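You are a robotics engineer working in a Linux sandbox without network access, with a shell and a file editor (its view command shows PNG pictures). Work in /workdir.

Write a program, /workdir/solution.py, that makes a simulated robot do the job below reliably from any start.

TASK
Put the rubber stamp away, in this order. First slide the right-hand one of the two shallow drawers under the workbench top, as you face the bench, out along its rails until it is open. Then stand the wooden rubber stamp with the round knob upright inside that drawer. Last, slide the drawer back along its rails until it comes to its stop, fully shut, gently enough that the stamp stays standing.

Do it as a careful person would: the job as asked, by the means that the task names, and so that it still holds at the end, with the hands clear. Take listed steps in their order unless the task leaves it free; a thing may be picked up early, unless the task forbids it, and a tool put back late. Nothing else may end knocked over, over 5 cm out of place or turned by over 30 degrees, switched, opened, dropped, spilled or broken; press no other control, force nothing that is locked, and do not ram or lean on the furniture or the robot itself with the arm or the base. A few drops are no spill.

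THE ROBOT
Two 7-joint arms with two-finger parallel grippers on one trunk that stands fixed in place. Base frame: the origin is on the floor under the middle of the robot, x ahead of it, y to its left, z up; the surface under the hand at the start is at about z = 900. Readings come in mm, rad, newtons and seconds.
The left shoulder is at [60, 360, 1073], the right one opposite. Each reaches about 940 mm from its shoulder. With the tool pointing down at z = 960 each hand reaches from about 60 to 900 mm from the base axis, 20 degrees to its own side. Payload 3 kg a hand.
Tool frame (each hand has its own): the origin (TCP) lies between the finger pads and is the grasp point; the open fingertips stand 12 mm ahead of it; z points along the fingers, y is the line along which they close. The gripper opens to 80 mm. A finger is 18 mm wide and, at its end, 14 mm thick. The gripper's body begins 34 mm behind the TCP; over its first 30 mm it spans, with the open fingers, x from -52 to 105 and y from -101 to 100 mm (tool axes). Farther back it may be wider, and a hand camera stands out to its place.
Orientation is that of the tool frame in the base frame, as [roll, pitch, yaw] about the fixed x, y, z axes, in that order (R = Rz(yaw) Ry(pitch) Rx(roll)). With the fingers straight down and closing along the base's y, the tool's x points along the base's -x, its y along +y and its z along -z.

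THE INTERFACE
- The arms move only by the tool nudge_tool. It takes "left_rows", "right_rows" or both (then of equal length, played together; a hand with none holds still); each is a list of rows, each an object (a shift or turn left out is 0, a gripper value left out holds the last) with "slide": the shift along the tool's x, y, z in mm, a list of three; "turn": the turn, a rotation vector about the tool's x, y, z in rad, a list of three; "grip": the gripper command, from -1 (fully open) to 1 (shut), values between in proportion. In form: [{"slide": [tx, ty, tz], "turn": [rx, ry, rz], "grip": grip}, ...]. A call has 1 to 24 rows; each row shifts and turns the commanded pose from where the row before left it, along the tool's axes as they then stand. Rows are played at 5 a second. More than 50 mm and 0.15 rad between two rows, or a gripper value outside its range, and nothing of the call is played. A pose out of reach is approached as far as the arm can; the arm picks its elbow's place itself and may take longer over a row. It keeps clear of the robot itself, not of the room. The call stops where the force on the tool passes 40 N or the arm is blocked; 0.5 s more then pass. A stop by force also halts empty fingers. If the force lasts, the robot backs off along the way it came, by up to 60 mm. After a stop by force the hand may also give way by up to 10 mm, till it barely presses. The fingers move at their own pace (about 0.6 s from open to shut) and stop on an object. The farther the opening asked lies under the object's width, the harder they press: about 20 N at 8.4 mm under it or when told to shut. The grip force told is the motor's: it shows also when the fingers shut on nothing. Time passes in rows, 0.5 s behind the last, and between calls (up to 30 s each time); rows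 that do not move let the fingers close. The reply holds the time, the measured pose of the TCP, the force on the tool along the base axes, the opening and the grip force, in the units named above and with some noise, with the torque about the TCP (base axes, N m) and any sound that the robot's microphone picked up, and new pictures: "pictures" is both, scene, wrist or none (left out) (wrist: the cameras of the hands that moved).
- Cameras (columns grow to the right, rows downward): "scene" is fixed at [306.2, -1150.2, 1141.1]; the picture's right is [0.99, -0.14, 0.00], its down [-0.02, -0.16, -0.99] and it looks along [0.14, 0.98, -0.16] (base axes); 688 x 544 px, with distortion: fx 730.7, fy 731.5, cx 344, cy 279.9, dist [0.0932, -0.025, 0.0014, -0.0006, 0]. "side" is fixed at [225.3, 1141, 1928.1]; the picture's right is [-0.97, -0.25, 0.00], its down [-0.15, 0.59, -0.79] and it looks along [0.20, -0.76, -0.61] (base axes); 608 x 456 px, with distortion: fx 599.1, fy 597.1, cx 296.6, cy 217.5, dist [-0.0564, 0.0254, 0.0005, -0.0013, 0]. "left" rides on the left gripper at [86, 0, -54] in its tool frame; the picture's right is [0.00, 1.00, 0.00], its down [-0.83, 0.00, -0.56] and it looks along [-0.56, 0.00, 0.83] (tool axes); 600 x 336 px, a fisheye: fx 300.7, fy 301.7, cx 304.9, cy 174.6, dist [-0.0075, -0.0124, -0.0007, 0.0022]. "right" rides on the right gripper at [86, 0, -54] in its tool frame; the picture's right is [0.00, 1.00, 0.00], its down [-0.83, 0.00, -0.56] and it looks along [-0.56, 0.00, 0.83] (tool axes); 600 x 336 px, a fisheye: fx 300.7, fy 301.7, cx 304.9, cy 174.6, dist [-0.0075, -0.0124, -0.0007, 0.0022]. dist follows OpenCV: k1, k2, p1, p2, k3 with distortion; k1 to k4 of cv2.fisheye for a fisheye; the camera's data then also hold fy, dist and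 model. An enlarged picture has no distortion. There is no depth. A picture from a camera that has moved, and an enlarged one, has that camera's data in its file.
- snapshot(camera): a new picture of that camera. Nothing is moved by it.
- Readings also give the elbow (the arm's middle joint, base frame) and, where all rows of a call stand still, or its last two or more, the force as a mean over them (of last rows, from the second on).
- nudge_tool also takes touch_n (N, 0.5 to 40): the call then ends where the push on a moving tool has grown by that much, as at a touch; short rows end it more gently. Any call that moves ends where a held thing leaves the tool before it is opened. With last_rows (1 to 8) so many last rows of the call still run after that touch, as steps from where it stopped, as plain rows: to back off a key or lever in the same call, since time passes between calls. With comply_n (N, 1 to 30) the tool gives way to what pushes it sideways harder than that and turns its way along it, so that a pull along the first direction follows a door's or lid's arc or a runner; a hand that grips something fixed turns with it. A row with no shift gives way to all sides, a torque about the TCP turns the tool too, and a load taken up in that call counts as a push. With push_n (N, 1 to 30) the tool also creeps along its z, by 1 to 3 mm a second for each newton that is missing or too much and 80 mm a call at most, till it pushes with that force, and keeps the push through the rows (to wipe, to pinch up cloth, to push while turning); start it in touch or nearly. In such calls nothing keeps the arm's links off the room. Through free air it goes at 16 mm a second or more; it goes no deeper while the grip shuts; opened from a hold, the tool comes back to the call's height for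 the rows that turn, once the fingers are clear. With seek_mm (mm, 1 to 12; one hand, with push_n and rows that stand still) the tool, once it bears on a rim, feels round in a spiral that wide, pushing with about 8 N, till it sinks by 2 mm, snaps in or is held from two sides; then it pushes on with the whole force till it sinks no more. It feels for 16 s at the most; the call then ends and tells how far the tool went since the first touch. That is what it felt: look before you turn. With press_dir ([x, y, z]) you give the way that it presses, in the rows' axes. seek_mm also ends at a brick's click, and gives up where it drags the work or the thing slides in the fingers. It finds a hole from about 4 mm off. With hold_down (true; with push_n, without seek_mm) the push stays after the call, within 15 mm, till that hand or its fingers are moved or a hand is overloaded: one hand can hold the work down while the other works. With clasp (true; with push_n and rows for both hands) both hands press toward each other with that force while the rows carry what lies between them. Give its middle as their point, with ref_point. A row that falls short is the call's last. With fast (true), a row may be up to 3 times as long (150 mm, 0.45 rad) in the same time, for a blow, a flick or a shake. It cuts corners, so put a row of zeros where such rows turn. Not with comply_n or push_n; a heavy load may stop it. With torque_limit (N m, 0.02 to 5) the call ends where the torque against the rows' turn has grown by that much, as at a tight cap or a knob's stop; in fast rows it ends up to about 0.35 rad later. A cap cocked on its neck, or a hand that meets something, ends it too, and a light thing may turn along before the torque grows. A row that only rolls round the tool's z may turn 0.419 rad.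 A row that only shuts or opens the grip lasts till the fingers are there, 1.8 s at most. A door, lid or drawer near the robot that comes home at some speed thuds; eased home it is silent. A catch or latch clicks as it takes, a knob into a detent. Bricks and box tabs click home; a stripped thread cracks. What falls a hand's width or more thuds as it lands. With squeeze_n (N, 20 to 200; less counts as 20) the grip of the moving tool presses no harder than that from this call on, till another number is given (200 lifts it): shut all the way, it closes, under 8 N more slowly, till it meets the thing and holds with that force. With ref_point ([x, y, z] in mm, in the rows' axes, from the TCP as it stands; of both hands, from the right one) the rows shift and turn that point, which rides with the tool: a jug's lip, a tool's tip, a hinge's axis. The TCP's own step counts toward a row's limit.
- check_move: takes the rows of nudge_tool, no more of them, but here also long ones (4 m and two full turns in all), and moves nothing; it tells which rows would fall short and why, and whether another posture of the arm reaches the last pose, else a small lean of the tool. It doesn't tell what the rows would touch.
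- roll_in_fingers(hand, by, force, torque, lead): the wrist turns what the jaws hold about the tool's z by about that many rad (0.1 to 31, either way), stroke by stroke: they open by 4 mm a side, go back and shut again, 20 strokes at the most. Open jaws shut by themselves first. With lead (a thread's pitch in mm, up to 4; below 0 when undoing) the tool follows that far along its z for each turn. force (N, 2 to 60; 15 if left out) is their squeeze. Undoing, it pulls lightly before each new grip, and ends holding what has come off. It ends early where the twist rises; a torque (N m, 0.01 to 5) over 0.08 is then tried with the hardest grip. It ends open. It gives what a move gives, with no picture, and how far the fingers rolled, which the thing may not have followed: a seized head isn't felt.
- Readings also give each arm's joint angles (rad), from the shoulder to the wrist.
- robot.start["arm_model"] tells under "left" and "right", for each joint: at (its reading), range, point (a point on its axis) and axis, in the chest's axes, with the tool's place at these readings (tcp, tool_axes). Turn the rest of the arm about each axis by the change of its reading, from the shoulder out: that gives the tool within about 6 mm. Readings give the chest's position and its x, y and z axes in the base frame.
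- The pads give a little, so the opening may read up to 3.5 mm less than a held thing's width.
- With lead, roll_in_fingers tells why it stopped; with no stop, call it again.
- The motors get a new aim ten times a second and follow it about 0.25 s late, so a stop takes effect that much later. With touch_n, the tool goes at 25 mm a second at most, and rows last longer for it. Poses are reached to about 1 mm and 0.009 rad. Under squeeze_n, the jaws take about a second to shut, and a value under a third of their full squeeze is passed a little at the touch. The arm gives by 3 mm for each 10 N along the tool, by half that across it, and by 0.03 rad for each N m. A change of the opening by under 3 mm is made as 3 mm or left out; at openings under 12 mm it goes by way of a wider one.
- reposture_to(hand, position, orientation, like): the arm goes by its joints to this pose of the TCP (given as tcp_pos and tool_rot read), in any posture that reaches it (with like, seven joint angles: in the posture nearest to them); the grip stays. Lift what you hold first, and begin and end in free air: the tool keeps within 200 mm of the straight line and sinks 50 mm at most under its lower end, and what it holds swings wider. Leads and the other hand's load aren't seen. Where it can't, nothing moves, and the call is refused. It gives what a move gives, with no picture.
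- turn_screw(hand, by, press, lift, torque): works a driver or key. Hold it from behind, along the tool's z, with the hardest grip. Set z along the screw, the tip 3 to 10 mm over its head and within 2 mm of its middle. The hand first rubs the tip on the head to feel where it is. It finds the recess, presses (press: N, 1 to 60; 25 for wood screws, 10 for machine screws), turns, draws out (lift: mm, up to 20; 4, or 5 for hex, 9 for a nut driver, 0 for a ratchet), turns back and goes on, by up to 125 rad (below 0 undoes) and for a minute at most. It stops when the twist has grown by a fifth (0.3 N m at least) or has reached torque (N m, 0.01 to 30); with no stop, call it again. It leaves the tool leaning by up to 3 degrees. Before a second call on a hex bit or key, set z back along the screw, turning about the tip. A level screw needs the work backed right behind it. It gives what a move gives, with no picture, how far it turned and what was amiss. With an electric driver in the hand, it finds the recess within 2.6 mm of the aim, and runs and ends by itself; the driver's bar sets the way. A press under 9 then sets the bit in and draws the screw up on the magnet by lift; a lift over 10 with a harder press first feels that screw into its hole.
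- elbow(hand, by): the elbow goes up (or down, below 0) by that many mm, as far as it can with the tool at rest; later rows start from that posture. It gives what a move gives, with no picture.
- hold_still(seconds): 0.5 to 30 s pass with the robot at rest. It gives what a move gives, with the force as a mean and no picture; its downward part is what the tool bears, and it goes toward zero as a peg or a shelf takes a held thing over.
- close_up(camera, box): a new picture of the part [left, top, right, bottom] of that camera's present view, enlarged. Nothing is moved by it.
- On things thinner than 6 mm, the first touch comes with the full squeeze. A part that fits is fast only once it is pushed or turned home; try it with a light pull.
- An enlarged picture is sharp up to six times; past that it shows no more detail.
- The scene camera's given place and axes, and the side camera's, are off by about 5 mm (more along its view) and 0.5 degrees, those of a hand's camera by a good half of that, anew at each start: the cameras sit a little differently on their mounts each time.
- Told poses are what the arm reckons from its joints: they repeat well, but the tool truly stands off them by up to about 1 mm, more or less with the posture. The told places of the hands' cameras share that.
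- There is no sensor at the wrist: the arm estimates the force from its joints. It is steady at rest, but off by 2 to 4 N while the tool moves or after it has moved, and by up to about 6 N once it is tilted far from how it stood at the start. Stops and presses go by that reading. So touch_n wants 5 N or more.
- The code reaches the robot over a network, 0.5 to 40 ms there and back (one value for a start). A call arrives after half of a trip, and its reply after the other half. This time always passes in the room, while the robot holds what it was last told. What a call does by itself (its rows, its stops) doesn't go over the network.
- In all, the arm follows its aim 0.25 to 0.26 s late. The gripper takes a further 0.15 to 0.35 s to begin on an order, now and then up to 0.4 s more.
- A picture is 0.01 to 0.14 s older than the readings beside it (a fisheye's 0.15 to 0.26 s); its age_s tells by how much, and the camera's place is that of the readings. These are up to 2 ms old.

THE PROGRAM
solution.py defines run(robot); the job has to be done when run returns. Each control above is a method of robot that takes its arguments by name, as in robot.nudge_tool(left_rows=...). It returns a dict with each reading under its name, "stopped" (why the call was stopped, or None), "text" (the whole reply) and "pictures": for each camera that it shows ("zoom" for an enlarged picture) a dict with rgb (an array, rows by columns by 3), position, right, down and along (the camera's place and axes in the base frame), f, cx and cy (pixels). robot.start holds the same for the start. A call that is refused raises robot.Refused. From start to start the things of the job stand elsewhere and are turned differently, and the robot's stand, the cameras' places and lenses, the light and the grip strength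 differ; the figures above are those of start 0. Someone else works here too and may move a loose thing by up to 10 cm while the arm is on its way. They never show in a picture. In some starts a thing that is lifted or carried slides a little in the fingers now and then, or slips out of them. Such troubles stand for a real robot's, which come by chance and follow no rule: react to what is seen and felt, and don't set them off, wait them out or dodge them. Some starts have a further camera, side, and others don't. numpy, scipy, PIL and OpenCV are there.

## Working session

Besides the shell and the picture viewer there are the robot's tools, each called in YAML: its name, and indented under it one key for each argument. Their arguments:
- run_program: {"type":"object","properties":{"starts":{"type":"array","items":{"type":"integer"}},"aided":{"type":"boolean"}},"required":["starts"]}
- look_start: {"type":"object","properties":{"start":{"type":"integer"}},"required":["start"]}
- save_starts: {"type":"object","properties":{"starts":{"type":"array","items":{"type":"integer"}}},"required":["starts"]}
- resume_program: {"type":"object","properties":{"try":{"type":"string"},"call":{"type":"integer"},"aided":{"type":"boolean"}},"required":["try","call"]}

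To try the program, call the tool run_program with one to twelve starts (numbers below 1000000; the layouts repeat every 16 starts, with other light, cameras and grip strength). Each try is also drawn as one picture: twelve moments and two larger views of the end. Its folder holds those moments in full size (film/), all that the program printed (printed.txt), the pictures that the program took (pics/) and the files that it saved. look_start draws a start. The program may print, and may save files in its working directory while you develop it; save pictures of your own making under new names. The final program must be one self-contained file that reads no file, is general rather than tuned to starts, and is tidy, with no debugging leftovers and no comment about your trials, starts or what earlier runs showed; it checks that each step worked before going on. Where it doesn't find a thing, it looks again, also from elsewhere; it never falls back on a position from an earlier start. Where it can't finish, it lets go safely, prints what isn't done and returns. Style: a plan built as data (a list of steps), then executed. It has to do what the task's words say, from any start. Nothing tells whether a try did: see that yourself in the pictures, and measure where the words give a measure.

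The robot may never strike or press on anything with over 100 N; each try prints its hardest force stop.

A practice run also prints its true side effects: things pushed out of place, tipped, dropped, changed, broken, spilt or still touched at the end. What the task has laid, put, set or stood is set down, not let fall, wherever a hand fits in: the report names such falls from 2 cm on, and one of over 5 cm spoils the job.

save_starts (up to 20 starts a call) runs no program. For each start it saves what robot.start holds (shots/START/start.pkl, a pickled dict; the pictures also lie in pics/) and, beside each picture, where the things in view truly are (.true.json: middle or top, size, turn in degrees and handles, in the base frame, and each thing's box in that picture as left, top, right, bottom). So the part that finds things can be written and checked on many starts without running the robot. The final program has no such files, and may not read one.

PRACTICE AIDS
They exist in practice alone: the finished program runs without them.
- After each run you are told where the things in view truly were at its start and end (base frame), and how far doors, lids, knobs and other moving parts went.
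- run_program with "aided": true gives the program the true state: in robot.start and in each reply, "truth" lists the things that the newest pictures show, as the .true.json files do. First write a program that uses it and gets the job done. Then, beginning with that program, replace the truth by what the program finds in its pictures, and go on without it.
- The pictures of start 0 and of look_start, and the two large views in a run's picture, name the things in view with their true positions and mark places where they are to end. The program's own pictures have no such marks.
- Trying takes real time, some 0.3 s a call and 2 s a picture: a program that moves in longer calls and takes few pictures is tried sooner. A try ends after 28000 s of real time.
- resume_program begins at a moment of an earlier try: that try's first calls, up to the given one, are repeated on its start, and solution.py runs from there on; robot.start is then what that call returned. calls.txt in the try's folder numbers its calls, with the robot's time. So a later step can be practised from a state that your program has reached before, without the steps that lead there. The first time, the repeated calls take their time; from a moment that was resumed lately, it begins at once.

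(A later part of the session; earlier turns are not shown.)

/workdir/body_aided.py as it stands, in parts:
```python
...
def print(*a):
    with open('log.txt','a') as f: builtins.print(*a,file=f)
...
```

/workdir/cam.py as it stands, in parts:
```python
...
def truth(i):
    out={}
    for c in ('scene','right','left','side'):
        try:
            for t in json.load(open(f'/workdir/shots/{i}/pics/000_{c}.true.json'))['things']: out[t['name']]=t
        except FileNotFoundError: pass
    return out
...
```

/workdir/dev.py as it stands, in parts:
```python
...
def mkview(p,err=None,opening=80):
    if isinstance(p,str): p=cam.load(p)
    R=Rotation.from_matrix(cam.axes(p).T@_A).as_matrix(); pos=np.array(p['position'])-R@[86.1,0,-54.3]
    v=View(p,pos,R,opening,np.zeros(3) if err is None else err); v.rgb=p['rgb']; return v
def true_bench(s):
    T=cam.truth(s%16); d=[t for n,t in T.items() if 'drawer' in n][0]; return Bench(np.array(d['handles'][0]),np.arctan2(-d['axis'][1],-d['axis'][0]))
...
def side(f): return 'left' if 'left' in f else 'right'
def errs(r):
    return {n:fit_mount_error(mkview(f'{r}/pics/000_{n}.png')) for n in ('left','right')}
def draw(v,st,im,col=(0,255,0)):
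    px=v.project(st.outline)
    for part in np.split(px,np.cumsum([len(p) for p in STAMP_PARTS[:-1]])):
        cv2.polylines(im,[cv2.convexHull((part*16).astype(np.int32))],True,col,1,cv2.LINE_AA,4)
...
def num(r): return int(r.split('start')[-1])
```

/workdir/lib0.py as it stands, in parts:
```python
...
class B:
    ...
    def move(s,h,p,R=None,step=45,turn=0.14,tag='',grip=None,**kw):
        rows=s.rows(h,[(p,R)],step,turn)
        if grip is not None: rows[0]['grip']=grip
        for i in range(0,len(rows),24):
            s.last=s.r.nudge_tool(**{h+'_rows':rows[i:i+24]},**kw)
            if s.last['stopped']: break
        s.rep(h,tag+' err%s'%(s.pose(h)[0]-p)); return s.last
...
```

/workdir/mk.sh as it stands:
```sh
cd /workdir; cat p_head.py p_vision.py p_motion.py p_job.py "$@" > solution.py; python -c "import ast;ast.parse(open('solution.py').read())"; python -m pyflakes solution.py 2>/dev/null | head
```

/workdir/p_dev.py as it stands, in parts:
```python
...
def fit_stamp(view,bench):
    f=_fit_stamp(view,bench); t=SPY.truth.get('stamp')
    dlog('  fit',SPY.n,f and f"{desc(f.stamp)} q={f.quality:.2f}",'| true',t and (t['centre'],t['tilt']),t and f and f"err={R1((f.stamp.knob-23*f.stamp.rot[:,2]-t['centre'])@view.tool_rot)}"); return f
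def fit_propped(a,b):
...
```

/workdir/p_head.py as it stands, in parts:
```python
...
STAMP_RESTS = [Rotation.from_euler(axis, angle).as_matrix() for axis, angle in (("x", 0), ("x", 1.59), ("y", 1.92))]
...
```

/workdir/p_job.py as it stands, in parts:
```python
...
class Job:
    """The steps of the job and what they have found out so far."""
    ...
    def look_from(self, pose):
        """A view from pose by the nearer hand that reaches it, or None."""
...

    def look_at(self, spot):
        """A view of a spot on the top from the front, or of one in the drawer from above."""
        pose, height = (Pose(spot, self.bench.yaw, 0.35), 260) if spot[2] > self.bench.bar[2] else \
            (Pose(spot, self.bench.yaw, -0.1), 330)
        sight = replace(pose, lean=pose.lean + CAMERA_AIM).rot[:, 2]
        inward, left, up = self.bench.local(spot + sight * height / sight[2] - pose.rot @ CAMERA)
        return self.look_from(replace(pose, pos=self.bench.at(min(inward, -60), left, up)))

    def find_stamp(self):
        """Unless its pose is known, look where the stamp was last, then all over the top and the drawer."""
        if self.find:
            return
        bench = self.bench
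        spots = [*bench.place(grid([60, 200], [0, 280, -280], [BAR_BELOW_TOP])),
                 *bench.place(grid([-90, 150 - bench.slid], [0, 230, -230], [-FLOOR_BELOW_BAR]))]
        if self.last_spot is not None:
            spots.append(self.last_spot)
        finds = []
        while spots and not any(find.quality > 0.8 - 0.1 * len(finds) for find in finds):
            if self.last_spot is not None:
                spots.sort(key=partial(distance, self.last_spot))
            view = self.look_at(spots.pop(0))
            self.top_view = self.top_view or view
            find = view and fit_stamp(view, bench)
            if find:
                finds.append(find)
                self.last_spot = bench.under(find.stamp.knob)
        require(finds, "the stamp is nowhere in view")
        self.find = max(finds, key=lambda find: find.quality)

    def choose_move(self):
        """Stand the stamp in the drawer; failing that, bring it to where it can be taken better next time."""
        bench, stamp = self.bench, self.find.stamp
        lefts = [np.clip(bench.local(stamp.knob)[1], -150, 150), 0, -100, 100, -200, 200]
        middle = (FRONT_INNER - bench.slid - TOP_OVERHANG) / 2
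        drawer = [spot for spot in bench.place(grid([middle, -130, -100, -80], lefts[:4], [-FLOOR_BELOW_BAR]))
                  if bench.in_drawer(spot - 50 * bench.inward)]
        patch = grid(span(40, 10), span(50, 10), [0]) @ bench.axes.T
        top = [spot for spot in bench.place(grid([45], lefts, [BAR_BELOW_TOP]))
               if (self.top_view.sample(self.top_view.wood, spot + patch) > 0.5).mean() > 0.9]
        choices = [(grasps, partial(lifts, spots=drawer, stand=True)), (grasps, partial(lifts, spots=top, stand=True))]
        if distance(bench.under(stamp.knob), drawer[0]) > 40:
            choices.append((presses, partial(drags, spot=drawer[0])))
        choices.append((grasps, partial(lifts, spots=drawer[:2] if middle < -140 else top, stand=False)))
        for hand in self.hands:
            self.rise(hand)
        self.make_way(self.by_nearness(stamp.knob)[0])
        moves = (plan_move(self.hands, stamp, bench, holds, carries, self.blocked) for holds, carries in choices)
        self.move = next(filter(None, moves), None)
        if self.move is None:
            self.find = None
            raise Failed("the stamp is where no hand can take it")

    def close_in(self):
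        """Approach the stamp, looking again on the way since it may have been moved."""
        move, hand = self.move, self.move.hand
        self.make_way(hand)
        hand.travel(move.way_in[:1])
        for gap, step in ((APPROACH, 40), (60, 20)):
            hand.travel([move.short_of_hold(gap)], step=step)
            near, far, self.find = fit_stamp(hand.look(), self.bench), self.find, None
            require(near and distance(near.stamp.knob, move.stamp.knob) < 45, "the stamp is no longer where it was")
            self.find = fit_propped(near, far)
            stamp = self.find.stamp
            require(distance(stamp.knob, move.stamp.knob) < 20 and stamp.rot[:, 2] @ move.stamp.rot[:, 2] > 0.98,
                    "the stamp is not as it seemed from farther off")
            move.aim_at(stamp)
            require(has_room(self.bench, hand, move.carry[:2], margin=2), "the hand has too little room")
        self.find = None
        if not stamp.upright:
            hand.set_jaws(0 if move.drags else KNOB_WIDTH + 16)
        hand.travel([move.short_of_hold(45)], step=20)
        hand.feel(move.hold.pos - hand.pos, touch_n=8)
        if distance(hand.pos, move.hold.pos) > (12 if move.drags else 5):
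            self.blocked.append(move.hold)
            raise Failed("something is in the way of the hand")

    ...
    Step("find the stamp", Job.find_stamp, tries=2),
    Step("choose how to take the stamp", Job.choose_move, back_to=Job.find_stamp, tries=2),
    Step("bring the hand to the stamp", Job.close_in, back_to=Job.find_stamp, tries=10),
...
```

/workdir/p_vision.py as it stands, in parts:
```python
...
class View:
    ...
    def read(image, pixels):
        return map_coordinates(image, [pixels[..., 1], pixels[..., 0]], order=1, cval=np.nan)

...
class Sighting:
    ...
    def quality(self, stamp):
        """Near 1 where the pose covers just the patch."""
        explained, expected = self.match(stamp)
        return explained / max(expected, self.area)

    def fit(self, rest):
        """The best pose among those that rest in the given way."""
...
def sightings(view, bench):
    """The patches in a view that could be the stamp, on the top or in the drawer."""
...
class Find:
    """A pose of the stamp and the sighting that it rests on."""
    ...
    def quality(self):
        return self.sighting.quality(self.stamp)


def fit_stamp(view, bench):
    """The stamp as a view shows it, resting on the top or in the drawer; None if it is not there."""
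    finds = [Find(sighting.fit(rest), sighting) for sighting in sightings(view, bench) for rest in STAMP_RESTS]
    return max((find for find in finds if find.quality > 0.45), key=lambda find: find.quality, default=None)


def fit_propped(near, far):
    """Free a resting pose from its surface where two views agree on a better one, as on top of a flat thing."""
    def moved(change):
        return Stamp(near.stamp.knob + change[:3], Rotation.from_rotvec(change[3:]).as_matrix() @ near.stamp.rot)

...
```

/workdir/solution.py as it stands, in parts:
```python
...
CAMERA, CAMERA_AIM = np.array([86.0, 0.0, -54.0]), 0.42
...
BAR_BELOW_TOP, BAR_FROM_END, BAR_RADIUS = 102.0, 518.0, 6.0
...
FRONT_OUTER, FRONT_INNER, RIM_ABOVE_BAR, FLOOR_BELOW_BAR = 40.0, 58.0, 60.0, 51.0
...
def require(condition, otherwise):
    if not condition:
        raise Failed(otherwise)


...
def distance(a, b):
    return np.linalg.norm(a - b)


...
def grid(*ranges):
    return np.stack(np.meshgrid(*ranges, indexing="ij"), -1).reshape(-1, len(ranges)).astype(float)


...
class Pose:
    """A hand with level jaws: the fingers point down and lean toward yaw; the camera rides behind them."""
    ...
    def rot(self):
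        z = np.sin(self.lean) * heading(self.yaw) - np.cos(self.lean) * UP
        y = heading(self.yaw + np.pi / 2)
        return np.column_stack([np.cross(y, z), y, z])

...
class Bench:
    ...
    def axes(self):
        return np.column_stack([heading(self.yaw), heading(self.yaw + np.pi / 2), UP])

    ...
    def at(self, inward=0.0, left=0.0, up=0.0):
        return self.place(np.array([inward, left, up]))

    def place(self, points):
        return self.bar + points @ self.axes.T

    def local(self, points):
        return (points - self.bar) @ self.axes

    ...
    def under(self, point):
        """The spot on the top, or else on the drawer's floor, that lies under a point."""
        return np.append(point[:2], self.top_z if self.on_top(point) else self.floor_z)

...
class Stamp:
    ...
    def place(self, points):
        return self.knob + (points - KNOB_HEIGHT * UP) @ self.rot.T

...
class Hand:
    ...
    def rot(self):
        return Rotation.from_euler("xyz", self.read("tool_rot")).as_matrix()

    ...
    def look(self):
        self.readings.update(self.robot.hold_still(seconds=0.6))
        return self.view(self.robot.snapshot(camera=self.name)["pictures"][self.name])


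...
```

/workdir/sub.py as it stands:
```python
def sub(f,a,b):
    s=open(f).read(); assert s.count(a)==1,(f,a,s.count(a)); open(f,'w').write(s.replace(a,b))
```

View /workdir/runs/017_start116/film.png

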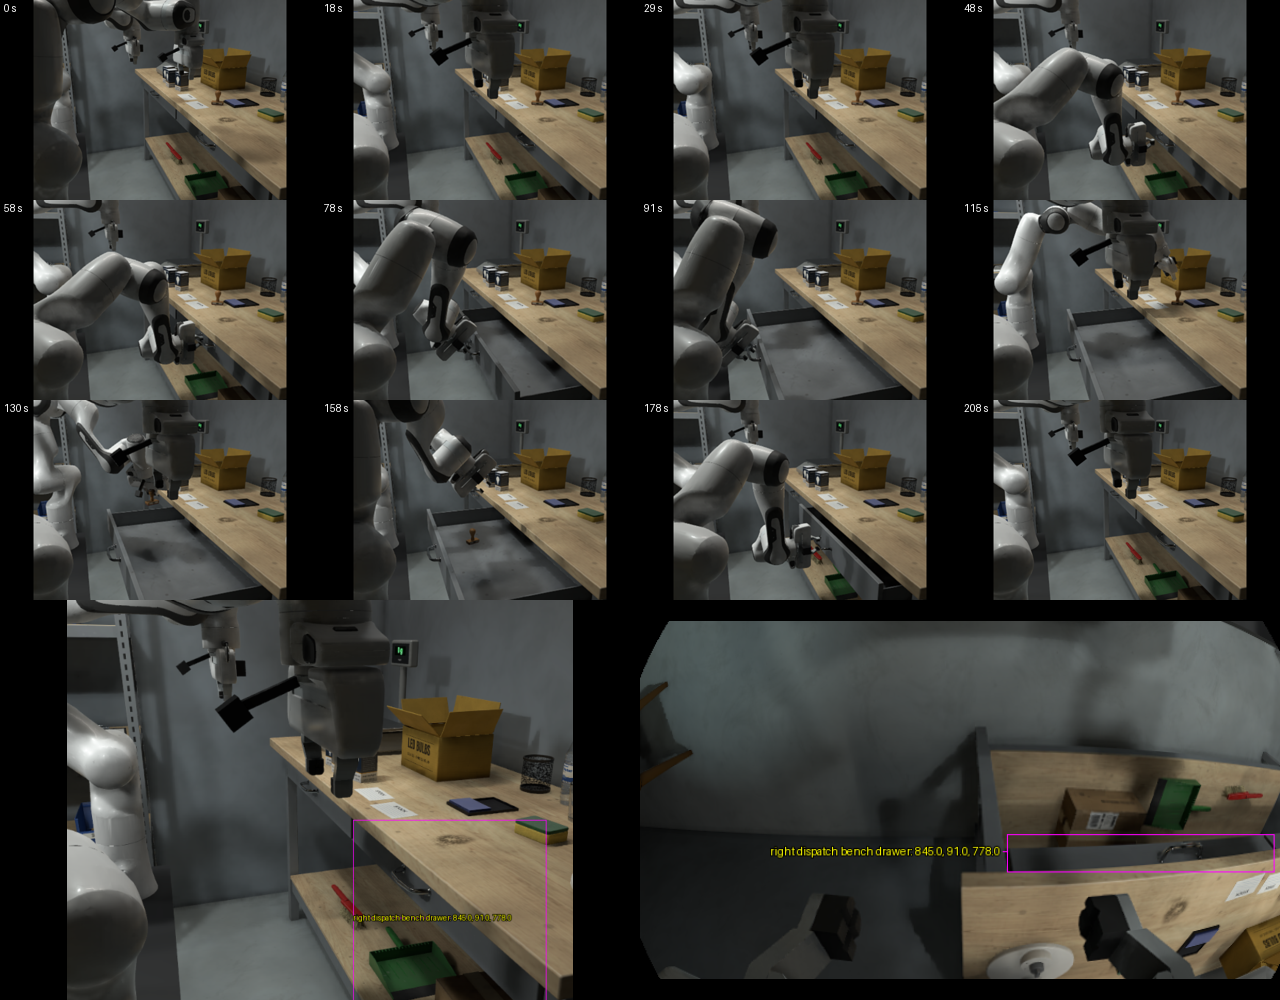

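run_program:
  starts: [120,121,122,123,124,125,126,127]

```text
start 120: the program ran to its end; ended at 210 s after 115 calls; force stops 0; side effects: none; picture: runs/018_start120/film.png
truly, at the start (base frame, mm): right dispatch bench drawer middle [745.0, 141.0, 778.0], slid to 0.0 (shut 0.0, open 415.0); rubber stamp middle [867.0, 366.0, 939.0], turned -29.0 degrees; stock card middle [648.0, 510.0, 900.0], turned -90.0 degrees; boxed bulb middle [678.0, 670.0, 957.0], turned -77.0 degrees; stock card middle [638.0, 350.0, 900.0], turned -85.0 degrees; boxed bulb middle [648.0, 780.0, 957.0], turned -90.0 degrees; desk fan vanes middle [801.0, -220.0, 1165.0], turned to 0.0 degrees (shut 0.0, open 180.0)
truly, at the end (base frame, mm): right dispatch bench drawer middle [745.0, 141.0, 778.0], slid to -0.0 (shut 0.0, open 415.0); rubber stamp middle [797.0, 292.0, 786.0], turned 16.0 degrees; stock card middle [638.0, 350.0, 900.0], turned -85.0 degrees; stock card middle [648.0, 510.0, 900.0], turned -90.0 degrees
truly, parts that move: right dispatch bench drawer slides from 0 (shut) to 415 (open) mm: 0 at the start, 0 to 415 on the way, -0 at the end; desk fan vanes turns from 0 (shut) to 180 (open) degrees: 0 at the start, 0 to 0 on the way, 0 at the end; desk fan speed dial turns from 0 (shut) to 120 (open) degrees: 0 at the start, 0 to 0 on the way, 0 at the end; front open carton flap turns from 0 (shut) to 150 (open) degrees: 135 at the start, 135 to 135 on the way, 135 at the end; right open carton flap turns from 0 (shut) to 150 (open) degrees: 118 at the start, 118 to 118 on the way, 118 at the end; ink pad lid turns from 0 (shut) to 180 (open) degrees: 180 at the start, 180 to 180 on the way, 180 at the end
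The stamp stands in the drawer and the drawer is shut.

start 121: the program ran to its end; ended at 192 s after 168 calls; force stops 0; side effects: none; picture: runs/018_start121/film.png
truly, at the start (base frame, mm): right dispatch bench drawer middle [795.0, 91.0, 778.0], slid to 0.0 (shut 0.0, open 415.0); rubber stamp middle [809.0, 33.0, 939.0], turned -177.0 degrees; stock card middle [688.0, 300.0, 900.0], turned -85.0 degrees; desk fan speed dial middle [823.0, -270.0, 947.0], turned to 0.0 degrees (shut 0.0, open 120.0); desk fan vanes middle [851.0, -270.0, 1165.0], turned to 0.0 degrees (shut 0.0, open 180.0); desk fan middle [893.0, -270.0, 1099.0], turned -90.0 degrees; stock card middle [698.0, 460.0, 900.0], turned -90.0 degrees; ink pad middle [798.0, 210.0, 907.0], turned -90.0 degrees; sponge middle [918.0, 20.0, 916.0]; boxed bulb middle [728.0, 620.0, 957.0], turned -77.0 degrees
truly, at the end (base frame, mm): right dispatch bench drawer middle [380.0, 91.0, 778.0], slid to 415.0 (shut 0.0, open 415.0); rubber stamp middle [809.0, 33.0, 939.0], turned -177.0 degrees; right dispatch bench drawer inside top [482.0, 91.0, 747.0], turned -90.0 degrees
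truly, parts that move: right dispatch bench drawer slides from 0 (shut) to 415 (open) mm: 0 at the start, 0 to 415 on the way, 415 at the end; desk fan speed dial turns from 0 (shut) to 120 (open) degrees: 0 at the start, 0 to 0 on the way, 0 at the end; desk fan vanes turns from 0 (shut) to 180 (open) degrees: 0 at the start, 0 to 0 on the way, 0 at the end; ink pad lid turns from 0 (shut) to 180 (open) degrees: 180 at the start, 180 to 180 on the way, 180 at the end; spray bottle trigger turns from 0 (shut) to 20 (open) degrees: -0 at the start, -0 to -0 on the way, -0 at the end
Could not bring the hand to the stamp: the stamp is no longer where it was.
Could not bring the hand to the stamp: the stamp is no longer where it was.
Could not bring the hand to the stamp: the stamp is no longer where it was.
Could not bring the hand to the stamp: the stamp is no longer where it was.
Could not bring the hand to the stamp: the stamp is no longer where it was.
Could not bring the hand to the stamp: the stamp is no longer where it was.
Could not bring the hand to the stamp: the stamp is no longer where it was.
Could not bring the hand to the stamp: the stamp is no longer where it was.
Could not bring the hand to the stamp: the stamp is no longer where it was.
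Could not bring the hand to the stamp: the stamp is no longer where it was.
Not done: bring the hand to the stamp; move the stamp; see the stamp standing in the drawer; slide the drawer in; ease the drawer home; feel that the drawer is shut; take the hands clear.

start 122: the program ran to its end; ended at 289 s after 182 calls; force stops 1, the hardest at 40 N; side effects: none; picture: runs/018_start122/film.png
truly, at the start (base frame, mm): right dispatch bench drawer middle [795.0, 41.0, 778.0], slid to 0.0 (shut 0.0, open 415.0); rubber stamp middle [716.0, 8.0, 939.0], turned 46.0 degrees; stock card middle [688.0, 250.0, 900.0], turned -85.0 degrees; desk fan vanes middle [851.0, -320.0, 1165.0], turned to 0.0 degrees (shut 0.0, open 180.0); desk fan speed dial middle [823.0, -320.0, 947.0], turned to 0.0 degrees (shut 0.0, open 120.0); desk fan middle [893.0, -320.0, 1099.0], turned -90.0 degrees; stock card middle [698.0, 410.0, 900.0], turned -90.0 degrees; ink pad middle [830.0, 160.0, 907.0], turned -90.0 degrees; sponge middle [918.0, -30.0, 916.0]; ink pad lid middle [902.0, 160.0, 902.0], turned to 180.0 degrees (shut 0.0, open 180.0)
truly, at the end (base frame, mm): right dispatch bench drawer middle [795.0, 41.0, 778.0], slid to -0.0 (shut 0.0, open 415.0); rubber stamp middle [843.0, 77.0, 786.0], turned 180.0 degrees
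truly, parts that move: right dispatch bench drawer slides from 0 (shut) to 415 (open) mm: 0 at the start, 0 to 415 on the way, -0 at the end; desk fan vanes turns from 0 (shut) to 180 (open) degrees: 0 at the start, 0 to 0 on the way, 0 at the end; desk fan speed dial turns from 0 (shut) to 120 (open) degrees: 0 at the start, 0 to 0 on the way, 0 at the end; ink pad lid turns from 0 (shut) to 180 (open) degrees: 180 at the start, 180 to 180 on the way, 180 at the end
Could not move the stamp: the held thing left the tool.
Could not see the stamp standing in the drawer: it does not stand there yet.
Could not move the stamp: the held thing left the tool.
The stamp stands in the drawer and the drawer is shut.

start 123: the program ran to its end; ended at 209 s after 111 calls; force stops 1, the hardest at 40 N; side effects: none; picture: runs/018_start123/film.png
truly, at the start (base frame, mm): right dispatch bench drawer middle [845.0, 41.0, 778.0], slid to 0.0 (shut 0.0, open 415.0); rubber stamp middle [795.0, -70.0, 939.0], turned -35.0 degrees; desk fan vanes middle [901.0, -320.0, 1165.0], turned to 0.0 degrees (shut 0.0, open 180.0); desk fan speed dial middle [873.0, -320.0, 947.0], turned to 0.0 degrees (shut 0.0, open 120.0); desk fan middle [943.0, -320.0, 1099.0], turned -90.0 degrees; stock card middle [738.0, 250.0, 900.0], turned -85.0 degrees; stock card middle [748.0, 410.0, 900.0], turned -90.0 degrees; ink pad middle [841.0, 160.0, 907.0], turned -90.0 degrees
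truly, at the end (base frame, mm): right dispatch bench drawer middle [845.0, 41.0, 778.0], slid to 0.0 (shut 0.0, open 415.0); rubber stamp middle [894.0, -70.0, 786.0], turned 35.0 degrees
truly, parts that move: right dispatch bench drawer slides from 0 (shut) to 415 (open) mm: 0 at the start, 0 to 415 on the way, 0 at the end; desk fan vanes turns from 0 (shut) to 180 (open) degrees: 0 at the start, 0 to 0 on the way, 0 at the end; desk fan speed dial turns from 0 (shut) to 120 (open) degrees: 0 at the start, 0 to 0 on the way, 0 at the end; ink pad lid turns from 0 (shut) to 180 (open) degrees: 180 at the start, 180 to 180 on the way, 180 at the end; spray bottle trigger turns from 0 (shut) to 20 (open) degrees: -0 at the start, -0 to -0 on the way, -0 at the end
The stamp stands in the drawer and the drawer is shut.

start 124: the program ran to its end; ended at 183 s after 107 calls; force stops 0; side effects: none; picture: runs/018_start124/film.png
truly, at the start (base frame, mm): right dispatch bench drawer middle [895.0, -9.0, 778.0], slid to 0.0 (shut 0.0, open 415.0); rubber stamp middle [757.0, -24.0, 939.0], turned -129.0 degrees; stock card middle [788.0, 200.0, 900.0], turned -85.0 degrees; desk fan vanes middle [951.0, -370.0, 1165.0], turned to 0.0 degrees (shut 0.0, open 180.0); desk fan speed dial middle [923.0, -370.0, 947.0], turned to 0.0 degrees (shut 0.0, open 120.0); stock card middle [798.0, 360.0, 900.0], turned -90.0 degrees; desk fan middle [993.0, -370.0, 1099.0], turned -90.0 degrees
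truly, at the end (base frame, mm): right dispatch bench drawer middle [895.0, -9.0, 778.0], slid to 0.0 (shut 0.0, open 415.0); rubber stamp middle [944.0, -25.0, 786.0], turned -155.0 degrees
truly, parts that move: right dispatch bench drawer slides from 0 (shut) to 415 (open) mm: 0 at the start, 0 to 415 on the way, 0 at the end; desk fan vanes turns from 0 (shut) to 180 (open) degrees: 0 at the start, 0 to 0 on the way, 0 at the end; desk fan speed dial turns from 0 (shut) to 120 (open) degrees: 0 at the start, 0 to 0 on the way, 0 at the end; ink pad lid turns from 0 (shut) to 180 (open) degrees: 180 at the start, 180 to 180 on the way, 180 at the end
The stamp stands in the drawer and the drawer is shut.

start 125: the program ran to its end; ended at 214 s after 113 calls; force stops 0; side effects: none; picture: runs/018_start125/film.png
truly, at the start (base frame, mm): right dispatch bench drawer middle [845.0, 41.0, 778.0], slid to 0.0 (shut 0.0, open 415.0); rubber stamp middle [917.0, 277.0, 939.0], turned -76.0 degrees; stock card middle [748.0, 410.0, 900.0], turned -90.0 degrees; desk fan vanes middle [901.0, -320.0, 1165.0], turned to 0.0 degrees (shut 0.0, open 180.0); stock card middle [738.0, 250.0, 900.0], turned -85.0 degrees; boxed bulb middle [778.0, 570.0, 957.0], turned -77.0 degrees; desk fan speed dial middle [873.0, -320.0, 947.0], turned to 0.0 degrees (shut 0.0, open 120.0); boxed bulb middle [748.0, 680.0, 957.0], turned -90.0 degrees; desk fan middle [943.0, -320.0, 1099.0], turned -90.0 degrees
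truly, at the end (base frame, mm): right dispatch bench drawer middle [845.0, 41.0, 778.0], slid to 0.0 (shut 0.0, open 415.0); rubber stamp middle [890.0, 185.0, 786.0], turned -25.0 degrees
truly, parts that move: right dispatch bench drawer slides from 0 (shut) to 415 (open) mm: 0 at the start, 0 to 415 on the way, 0 at the end; desk fan vanes turns from 0 (shut) to 180 (open) degrees: 0 at the start, 0 to 0 on the way, 0 at the end; desk fan speed dial turns from 0 (shut) to 120 (open) degrees: 0 at the start, 0 to 0 on the way, 0 at the end; ink pad lid turns from 0 (shut) to 180 (open) degrees: 180 at the start, 180 to 180 on the way, 180 at the end; right open carton flap turns from 0 (shut) to 150 (open) degrees: 118 at the start, 118 to 118 on the way, 118 at the end; front open carton flap turns from 0 (shut) to 150 (open) degrees: 135 at the start, 135 to 135 on the way, 135 at the end
The stamp stands in the drawer and the drawer is shut.

start 126: the program ran to its end; ended at 210 s after 110 calls; force stops 0; side effects: none; picture: runs/018_start126/film.png
truly, at the start (base frame, mm): right dispatch bench drawer middle [845.0, 91.0, 778.0], slid to 0.0 (shut 0.0, open 415.0); rubber stamp middle [864.0, 83.0, 939.0], turned 128.0 degrees; stock card middle [738.0, 300.0, 900.0], turned -85.0 degrees; stock card middle [748.0, 460.0, 900.0], turned -90.0 degrees; boxed bulb middle [778.0, 620.0, 957.0], turned -77.0 degrees; desk fan vanes middle [901.0, -270.0, 1165.0], turned to 0.0 degrees (shut 0.0, open 180.0); desk fan speed dial middle [873.0, -270.0, 947.0], turned to 0.0 degrees (shut 0.0, open 120.0)
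truly, at the end (base frame, mm): right dispatch bench drawer middle [845.0, 91.0, 778.0], slid to 0.0 (shut 0.0, open 415.0); rubber stamp middle [892.0, 79.0, 786.0], turned 57.0 degrees
truly, parts that move: right dispatch bench drawer slides from 0 (shut) to 415 (open) mm: 0 at the start, 0 to 415 on the way, 0 at the end; desk fan vanes turns from 0 (shut) to 180 (open) degrees: 0 at the start, 0 to 0 on the way, 0 at the end; desk fan speed dial turns from 0 (shut) to 120 (open) degrees: 0 at the start, 0 to 0 on the way, 0 at the end; ink pad lid turns from 0 (shut) to 180 (open) degrees: 180 at the start, 180 to 180 on the way, 180 at the end; spray bottle trigger turns from 0 (shut) to 20 (open) degrees: -0 at the start, -0 to -0 on the way, -0 at the end
The stamp stands in the drawer and the drawer is shut.

start 127: the program ran to its end; ended at 162 s after 99 calls; force stops 0; side effects: none; picture: runs/018_start127/film.png
truly, at the start (base frame, mm): right dispatch bench drawer middle [662.0, -533.0, 778.0], slid to 0.0 (shut 0.0, open 415.0); rubber stamp middle [486.0, -561.0, 939.0], turned 123.0 degrees; desk fan vanes middle [446.0, -828.0, 1165.0], turned to 0.0 degrees (shut 0.0, open 180.0); desk fan speed dial middle [426.0, -808.0, 947.0], turned to 0.0 degrees (shut 0.0, open 120.0); sponge middle [699.0, -670.0, 916.0]; ink pad middle [769.0, -472.0, 907.0], turned -135.0 degrees; stock card middle [734.0, -310.0, 900.0], turned -130.0 degrees; desk fan middle [476.0, -858.0, 1099.0], turned -135.0 degrees
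truly, at the end (base frame, mm): right dispatch bench drawer middle [662.0, -533.0, 778.0], slid to 0.0 (shut 0.0, open 415.0); rubber stamp middle [534.0, -605.0, 786.0], turned 102.0 degrees; desk fan vanes middle [446.0, -828.0, 1165.0], turned to 0.0 degrees (shut 0.0, open 180.0)
truly, parts that move: right dispatch bench drawer slides from 0 (shut) to 415 (open) mm: 0 at the start, 0 to 236.9 on the way, 0 at the end; desk fan vanes turns from 0 (shut) to 180 (open) degrees: 0 at the start, 0 to 0 on the way, 0 at the end; desk fan speed dial turns from 0 (shut) to 120 (open) degrees: 0 at the start, 0 to 0 on the way, 0 at the end; ink pad lid turns from 0 (shut) to 180 (open) degrees: 180 at the start, 180 to 180 on the way, 180 at the end; spray bottle trigger turns from 0 (shut) to 20 (open) degrees: -0 at the start, -0 to -0 on the way, -0 at the end
The stamp stands in the drawer and the drawer is shut.
```

```bash
cd /workdir && ls runs/018_start121/pics | grep png | tr '\n' ' '; echo; sed -n 60,90p runs/018_start121/calls.txt | cut -c1-200; grep -n -i "force\|stop" runs/018_start122/calls.txt runs/018_start123/calls.txt | cut -c1-250 | head -30; cat sheet.py
```

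```text
000_left.png 000_right.png 000_scene.png 000_side.png 006_left.png 009_right.png 015_right.png 021_left.png 035_right.png 077_left.png 083_left.png 089_left.png 096_left.png 101_left.png 108_left.png 114_left.png 120_left.png 126_left.png 132_left.png 138_left.png 144_left.png 150_left.png 156_left.png 162_left.png 168_left.png 173_left.png 180_left.png 185_left.png 192_left.png 
60 108.4 s hold_still
61 108.4 s snapshot
62 108.6 s check_move
63 108.6 s check_move
64 109.5 s nudge_tool
65 111.4 s nudge_tool
66 112.5 s hold_still
67 112.5 s snapshot
68 113.8 s nudge_tool
69 113.8 s check_move
70 115.5 s nudge_tool
71 116.6 s hold_still
72 116.6 s snapshot
73 116.8 s check_move
74 116.8 s check_move
75 117.7 s nudge_tool
76 119.8 s nudge_tool
77 120.9 s hold_still
78 120.9 s snapshot
79 122.3 s nudge_tool
80 122.3 s check_move
81 124.0 s nudge_tool
82 125.1 s hold_still
83 125.2 s snapshot
84 125.3 s check_move
85 125.3 s check_move
86 126.2 s nudge_tool
87 128.1 s nudge_tool
88 129.2 s hold_still
89 129.2 s snapshot
90 130.6 s nudge_tool
import sys,cv2,numpy as np
out=sys.argv[1]; n=int(sys.argv[2]); g=float(sys.argv[3]); fs=sys.argv[4:]
ims=[]
for f in fs:
    im=cv2.imread(f); im=(255*(im/255.)**g).astype(np.uint8)
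    cv2.putText(im,'/'.join(f.replace('/pics','').split('/')[-2:]),(5,14),0,0.45,(0,255,255),1); ims.append(im)
H=max(i.shape[0] for i in ims); W=max(i.shape[1] for i in ims)
ims=[cv2.copyMakeBorder(i,0,H-i.shape[0],0,W-i.shape[1],0) for i in ims]
while len(ims)%n: ims.append(ims[0]*0)
cv2.imwrite(out,np.vstack([np.hstack(ims[i:i+n]) for i in range(0,len(ims),n)]))
```

```bash
cd /workdir && cat > t18.py <<'E'
import sys
from dev import *
r=sys.argv[1]; fs=sys.argv[2:]
E=errs(r); print(E)
b=true_bench(num(r)); b.slid=410
ims=[]
for f in fs:
    v=mkview(f'{r}/pics/{f}.png',E[side(f)])
    im=v.rgb[...,::-1].copy()
    for s in sightings(v,b):
        for rest in STAMP_RESTS:
            F=Find(s.fit(rest),s); print(f,s.surface,s.area,round(s.size),F.stamp.knob,round(F.quality,2))
    F=fit_stamp(v,b)
    if F: draw(v,F.stamp,im)
    ev=np.uint8(127+127*v.stamp); ims.append(np.hstack([im,np.dstack([ev]*3),np.dstack([np.uint8(255*np.nan_to_num(v.wood))]*3)]))
cv2.imwrite('v/a.png',np.vstack(ims))
E
python t18.py runs/018_start121 077_left 083_left 089_left 096_left
```

```text
{'left': array([-0.13, -0.67, -4.97]), 'right': array([-0.03, -0.69,  2.69])}
077_left 900.0 921 2198 [802.16  34.6  962.  ] 0.79
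077_left 900.0 921 2198 [785.44  33.1  915.17] 0.29
077_left 900.0 921 2198 [782.21  33.29 915.  ] 0.8
083_left 900.0 4994 2538 [805.76  34.15 962.  ] 0.92
083_left 900.0 4994 2538 [786.2   32.9  915.17] 0.35
083_left 900.0 4994 2538 [786.13  32.62 915.  ] 0.83
089_left 900.0 1104 2282 [803.1   34.28 962.  ] 0.83
089_left 900.0 1104 2282 [789.93  33.13 915.17] 0.35
089_left 900.0 1104 2282 [782.84  32.7  915.  ] 0.87
096_left 900.0 4985 2504 [805.19  33.77 962.  ] 0.89
096_left 900.0 4985 2504 [785.76  32.54 915.17] 0.34
096_left 900.0 4985 2504 [785.28  32.35 915.  ] 0.82
096_left 900.0 277 670 [1173.85  -21.91  962.  ] -0.37
096_left 900.0 277 670 [1128.27  -63.44  915.17] -0.32
096_left 900.0 277 670 [1093.19  -58.64  915.  ] -0.28
```

View /workdir/v/a.png

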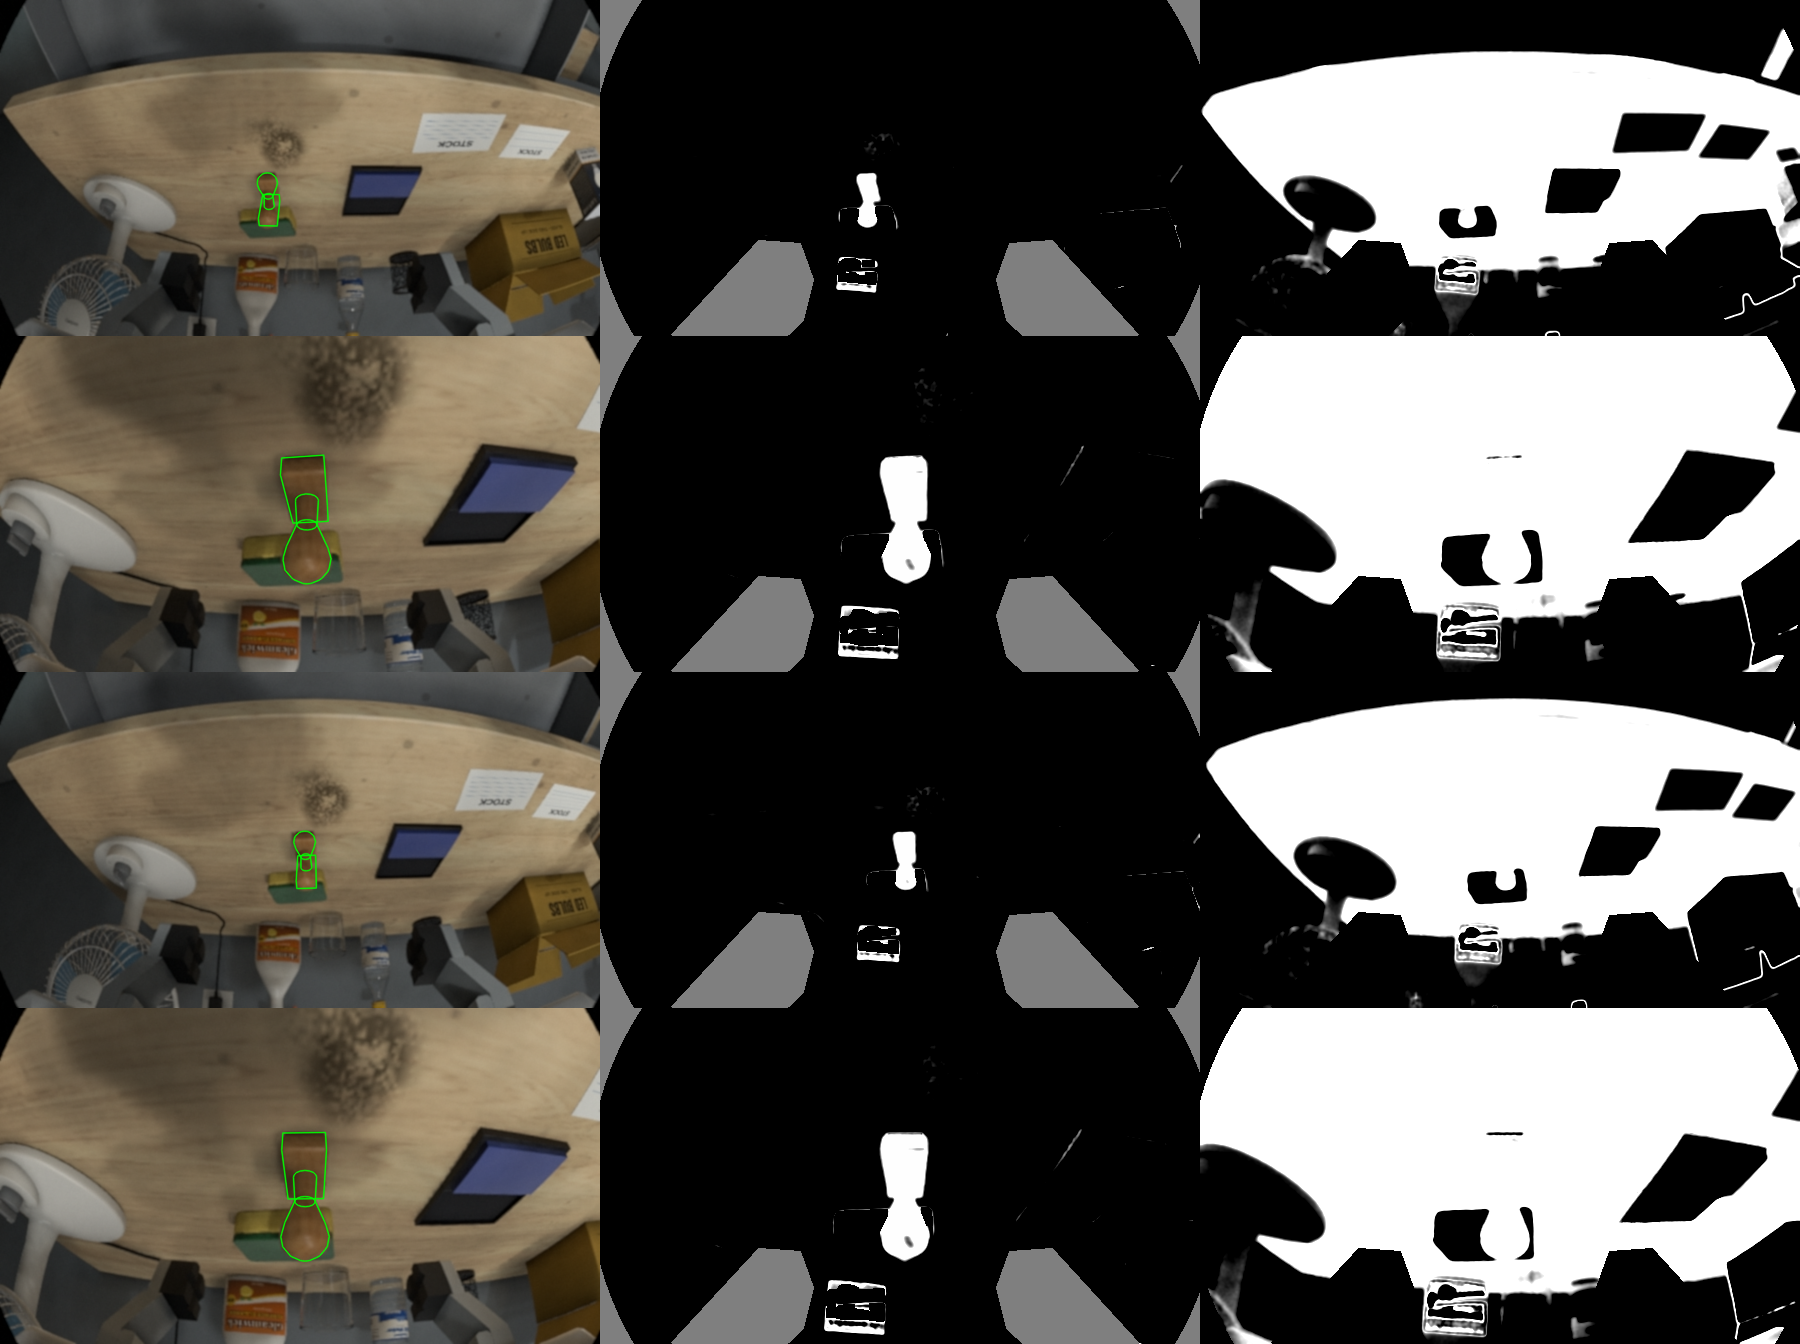

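```bash
cd /workdir && python - <<'E'
from sub import sub
sub('p_vision.py','''def fit_stamp(view, bench):
    """The stamp as a view shows it, resting on the top or in the drawer; None if it is not there."""
    finds = [Find(sighting.fit(rest), sighting) for sighting in sightings(view, bench) for rest in STAMP_RESTS]
    return max((find for find in finds if find.quality > 0.45), key=lambda find: find.quality, default=None)
''','''def fit_stamp(view, bench):
    """The poses of the stamp, resting on the top or in the drawer, that a view allows, the likeliest first."""
    finds = [Find(sighting.fit(rest), sighting) for sighting in sightings(view, bench) for rest in STAMP_RESTS]
    return sorted((find for find in finds if find.quality > 0.45), key=lambda find: -find.quality)


def borne_out(finds, earlier):
    """Of one view's finds, the one that is likeliest if an earlier view counts as well."""
    return max(finds, key=lambda find: find.quality + max(earlier.sighting.quality(find.stamp), 0))
''')
s=open('p_job.py').read()
a=s.index('    def look_at(self, spot):'); b=s.index('    def choose_move(self):')
s=s[:a]+'''    def look_at(self, spot):
        """Look for the stamp at a spot, on the top from the front or in the drawer from above; returns the finds."""
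        lean, height = (0.35, 260) if spot[2] > self.bench.bar[2] else (-0.1, 330)
        pose = Pose(spot, self.bench.yaw, lean)
        sight = replace(pose, lean=lean + CAMERA_AIM).rot[:, 2]
        inward, left, up = self.bench.local(spot + sight * height / sight[2] - pose.rot @ CAMERA)
        view = self.look_from(replace(pose, pos=self.bench.at(min(inward, -60), left, up)))
        self.top_view = self.top_view or view
        return fit_stamp(view, self.bench) if view else []

    def search(self):
        """Look where the stamp was last, then all over the top and the drawer; returns the clearest view's finds."""
        bench = self.bench
        spots = [*bench.place(grid([60, 200], [0, 280, -280], [BAR_BELOW_TOP])),
                 *bench.place(grid([-90, 150 - bench.slid], [0, 230, -230], [-FLOOR_BELOW_BAR]))]
        if self.last_spot is not None:
            spots.append(self.last_spot)
        seen = []
        while spots and not any(finds[0].quality > 0.8 - 0.1 * len(seen) for finds in seen):
            if self.last_spot is not None:
                spots.sort(key=partial(distance, self.last_spot))
            finds = self.look_at(spots.pop(0))
            if finds:
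                seen.append(finds)
                self.last_spot = bench.under(finds[0].stamp.knob)
        require(seen, "the stamp is nowhere in view")
        return max(seen, key=lambda finds: finds[0].quality)

    def find_stamp(self):
        """Search for the stamp unless its pose is known; where a view leaves doubt, look from the side as well."""
        if self.find:
            return
        self.find, *rivals = self.search()
        if any(rival.quality > self.find.quality - 0.2 for rival in rivals):
            spot = self.bench.under(self.find.stamp.knob)
            aside = np.copysign(180, self.bench.local(spot)[1]) * self.bench.axes[:, 1]
            finds = self.look_at(spot - aside) or self.look_at(spot + aside) or [self.find]
            self.find = borne_out(finds, self.find)

'''+s[b:]
open('p_job.py','w').write(s)
sub('p_job.py','''            near, far, self.find = fit_stamp(hand.look(), self.bench), self.find, None
            require(near and distance(near.stamp.knob, move.stamp.knob) < 45, "the stamp is no longer where it was")
            self.find = fit_propped(near, far)
''','''            earlier, self.find = self.find, None
            finds = fit_stamp(hand.look(), self.bench)
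            require(finds, "the stamp is no longer where it was")
            self.find = fit_propped(borne_out(finds, earlier), earlier)
''')
sub('p_job.py','Job.choose_move, back_to=Job.find_stamp, tries=2)','Job.choose_move, back_to=Job.find_stamp)')
sub('p_dev.py','''    f=_fit_stamp(view,bench); t=SPY.truth.get('stamp')
''','''    fs=_fit_stamp(view,bench); f=fs and fs[0]; t=SPY.truth.get('stamp')
''')
sub('p_dev.py','''q={f.quality:.2f}",''','''q={[round(float(x.quality),2) for x in fs]}",''')
sub('p_dev.py','''@view.tool_rot)}"); return f''','''@view.tool_rot)}"); return fs''')
sub('t18.py',"F=fit_stamp(v,b)\n    if F: draw(v,F.stamp,im)","F=fit_stamp(v,b)\n    if F: draw(v,F[0].stamp,im)")
E
sh mk.sh; awk 'length>120{print FILENAME": "FNR": "length}' solution.py; sh mk.sh p_dev.py
```

```text
(no output)
```

run_program:
  starts: [121,122,123]
  aided: true

```text
start 121: the program ran to its end; ended at 209 s after 117 calls; force stops 0; side effects: none; picture: runs/019_start121/film.png
truly, at the start (base frame, mm): right dispatch bench drawer middle [795.0, 91.0, 778.0], slid to 0.0 (shut 0.0, open 415.0); rubber stamp middle [809.0, 33.0, 939.0], turned -177.0 degrees; stock card middle [688.0, 300.0, 900.0], turned -85.0 degrees; desk fan speed dial middle [823.0, -270.0, 947.0], turned to 0.0 degrees (shut 0.0, open 120.0); desk fan vanes middle [851.0, -270.0, 1165.0], turned to 0.0 degrees (shut 0.0, open 180.0); desk fan middle [893.0, -270.0, 1099.0], turned -90.0 degrees; stock card middle [698.0, 460.0, 900.0], turned -90.0 degrees; ink pad middle [798.0, 210.0, 907.0], turned -90.0 degrees; sponge middle [918.0, 20.0, 916.0]; boxed bulb middle [728.0, 620.0, 957.0], turned -77.0 degrees
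truly, at the end (base frame, mm): right dispatch bench drawer middle [795.0, 91.0, 778.0], slid to 0.0 (shut 0.0, open 415.0); rubber stamp middle [843.0, 35.0, 786.0], turned 117.0 degrees
truly, parts that move: right dispatch bench drawer slides from 0 (shut) to 415 (open) mm: 0 at the start, 0 to 415 on the way, 0 at the end; desk fan speed dial turns from 0 (shut) to 120 (open) degrees: 0 at the start, 0 to 0 on the way, 0 at the end; desk fan vanes turns from 0 (shut) to 180 (open) degrees: 0 at the start, 0 to 0 on the way, 0 at the end; ink pad lid turns from 0 (shut) to 180 (open) degrees: 180 at the start, 180 to 180 on the way, 180 at the end; spray bottle trigger turns from 0 (shut) to 20 (open) degrees: -0 at the start, -0 to -0 on the way, -0 at the end
The stamp stands in the drawer and the drawer is shut.

start 122: the program ran to its end; ended at 240 s after 139 calls; force stops 0; side effects: none; picture: runs/019_start122/film.png
truly, at the start (base frame, mm): right dispatch bench drawer middle [795.0, 41.0, 778.0], slid to 0.0 (shut 0.0, open 415.0); rubber stamp middle [716.0, 8.0, 939.0], turned 46.0 degrees; stock card middle [688.0, 250.0, 900.0], turned -85.0 degrees; desk fan vanes middle [851.0, -320.0, 1165.0], turned to 0.0 degrees (shut 0.0, open 180.0); desk fan speed dial middle [823.0, -320.0, 947.0], turned to 0.0 degrees (shut 0.0, open 120.0); desk fan middle [893.0, -320.0, 1099.0], turned -90.0 degrees; stock card middle [698.0, 410.0, 900.0], turned -90.0 degrees; ink pad middle [830.0, 160.0, 907.0], turned -90.0 degrees; sponge middle [918.0, -30.0, 916.0]; ink pad lid middle [902.0, 160.0, 902.0], turned to 180.0 degrees (shut 0.0, open 180.0)
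truly, at the end (base frame, mm): right dispatch bench drawer middle [795.0, 41.0, 778.0], slid to 0.0 (shut 0.0, open 415.0); rubber stamp middle [844.0, 87.0, 786.0], turned -179.0 degrees
truly, parts that move: right dispatch bench drawer slides from 0 (shut) to 415 (open) mm: 0 at the start, 0 to 415 on the way, 0 at the end; desk fan vanes turns from 0 (shut) to 180 (open) degrees: 0 at the start, 0 to 0 on the way, 0 at the end; desk fan speed dial turns from 0 (shut) to 120 (open) degrees: 0 at the start, 0 to 0 on the way, 0 at the end; ink pad lid turns from 0 (shut) to 180 (open) degrees: 180 at the start, 180 to 180 on the way, 180 at the end
Could not move the stamp: the held thing left the tool.
The stamp stands in the drawer and the drawer is shut.

start 123: the program ran to its end; ended at 401 s after 268 calls; force stops 0; side effects: none; picture: runs/019_start123/film.png
truly, at the start (base frame, mm): right dispatch bench drawer middle [845.0, 41.0, 778.0], slid to 0.0 (shut 0.0, open 415.0); rubber stamp middle [795.0, -70.0, 939.0], turned -35.0 degrees; desk fan vanes middle [901.0, -320.0, 1165.0], turned to 0.0 degrees (shut 0.0, open 180.0); desk fan speed dial middle [873.0, -320.0, 947.0], turned to 0.0 degrees (shut 0.0, open 120.0); desk fan middle [943.0, -320.0, 1099.0], turned -90.0 degrees; stock card middle [738.0, 250.0, 900.0], turned -85.0 degrees; stock card middle [748.0, 410.0, 900.0], turned -90.0 degrees; ink pad middle [841.0, 160.0, 907.0], turned -90.0 degrees
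truly, at the end (base frame, mm): right dispatch bench drawer middle [845.0, 41.0, 778.0], slid to 0.0 (shut 0.0, open 415.0); rubber stamp middle [892.0, 15.0, 786.0], turned 180.0 degrees
truly, parts that move: right dispatch bench drawer slides from 0 (shut) to 415 (open) mm: 0 at the start, 0 to 415 on the way, 0 at the end; desk fan vanes turns from 0 (shut) to 180 (open) degrees: 0 at the start, 0 to 0 on the way, 0 at the end; desk fan speed dial turns from 0 (shut) to 120 (open) degrees: 0 at the start, 0 to 0 on the way, 0 at the end; ink pad lid turns from 0 (shut) to 180 (open) degrees: 180 at the start, 180 to 180 on the way, 180 at the end; spray bottle trigger turns from 0 (shut) to 20 (open) degrees: -0 at the start, -0 to -0 on the way, -0 at the end
Could not move the stamp: the held thing left the tool.
Could not see the stamp standing in the drawer: it does not stand there yet.
Could not see the stamp standing in the drawer: it does not stand there yet.
Could not move the stamp: the held thing left the tool.
Could not bring the hand to the stamp: the stamp is not as it seemed from farther off.
The stamp stands in the drawer and the drawer is shut.
```

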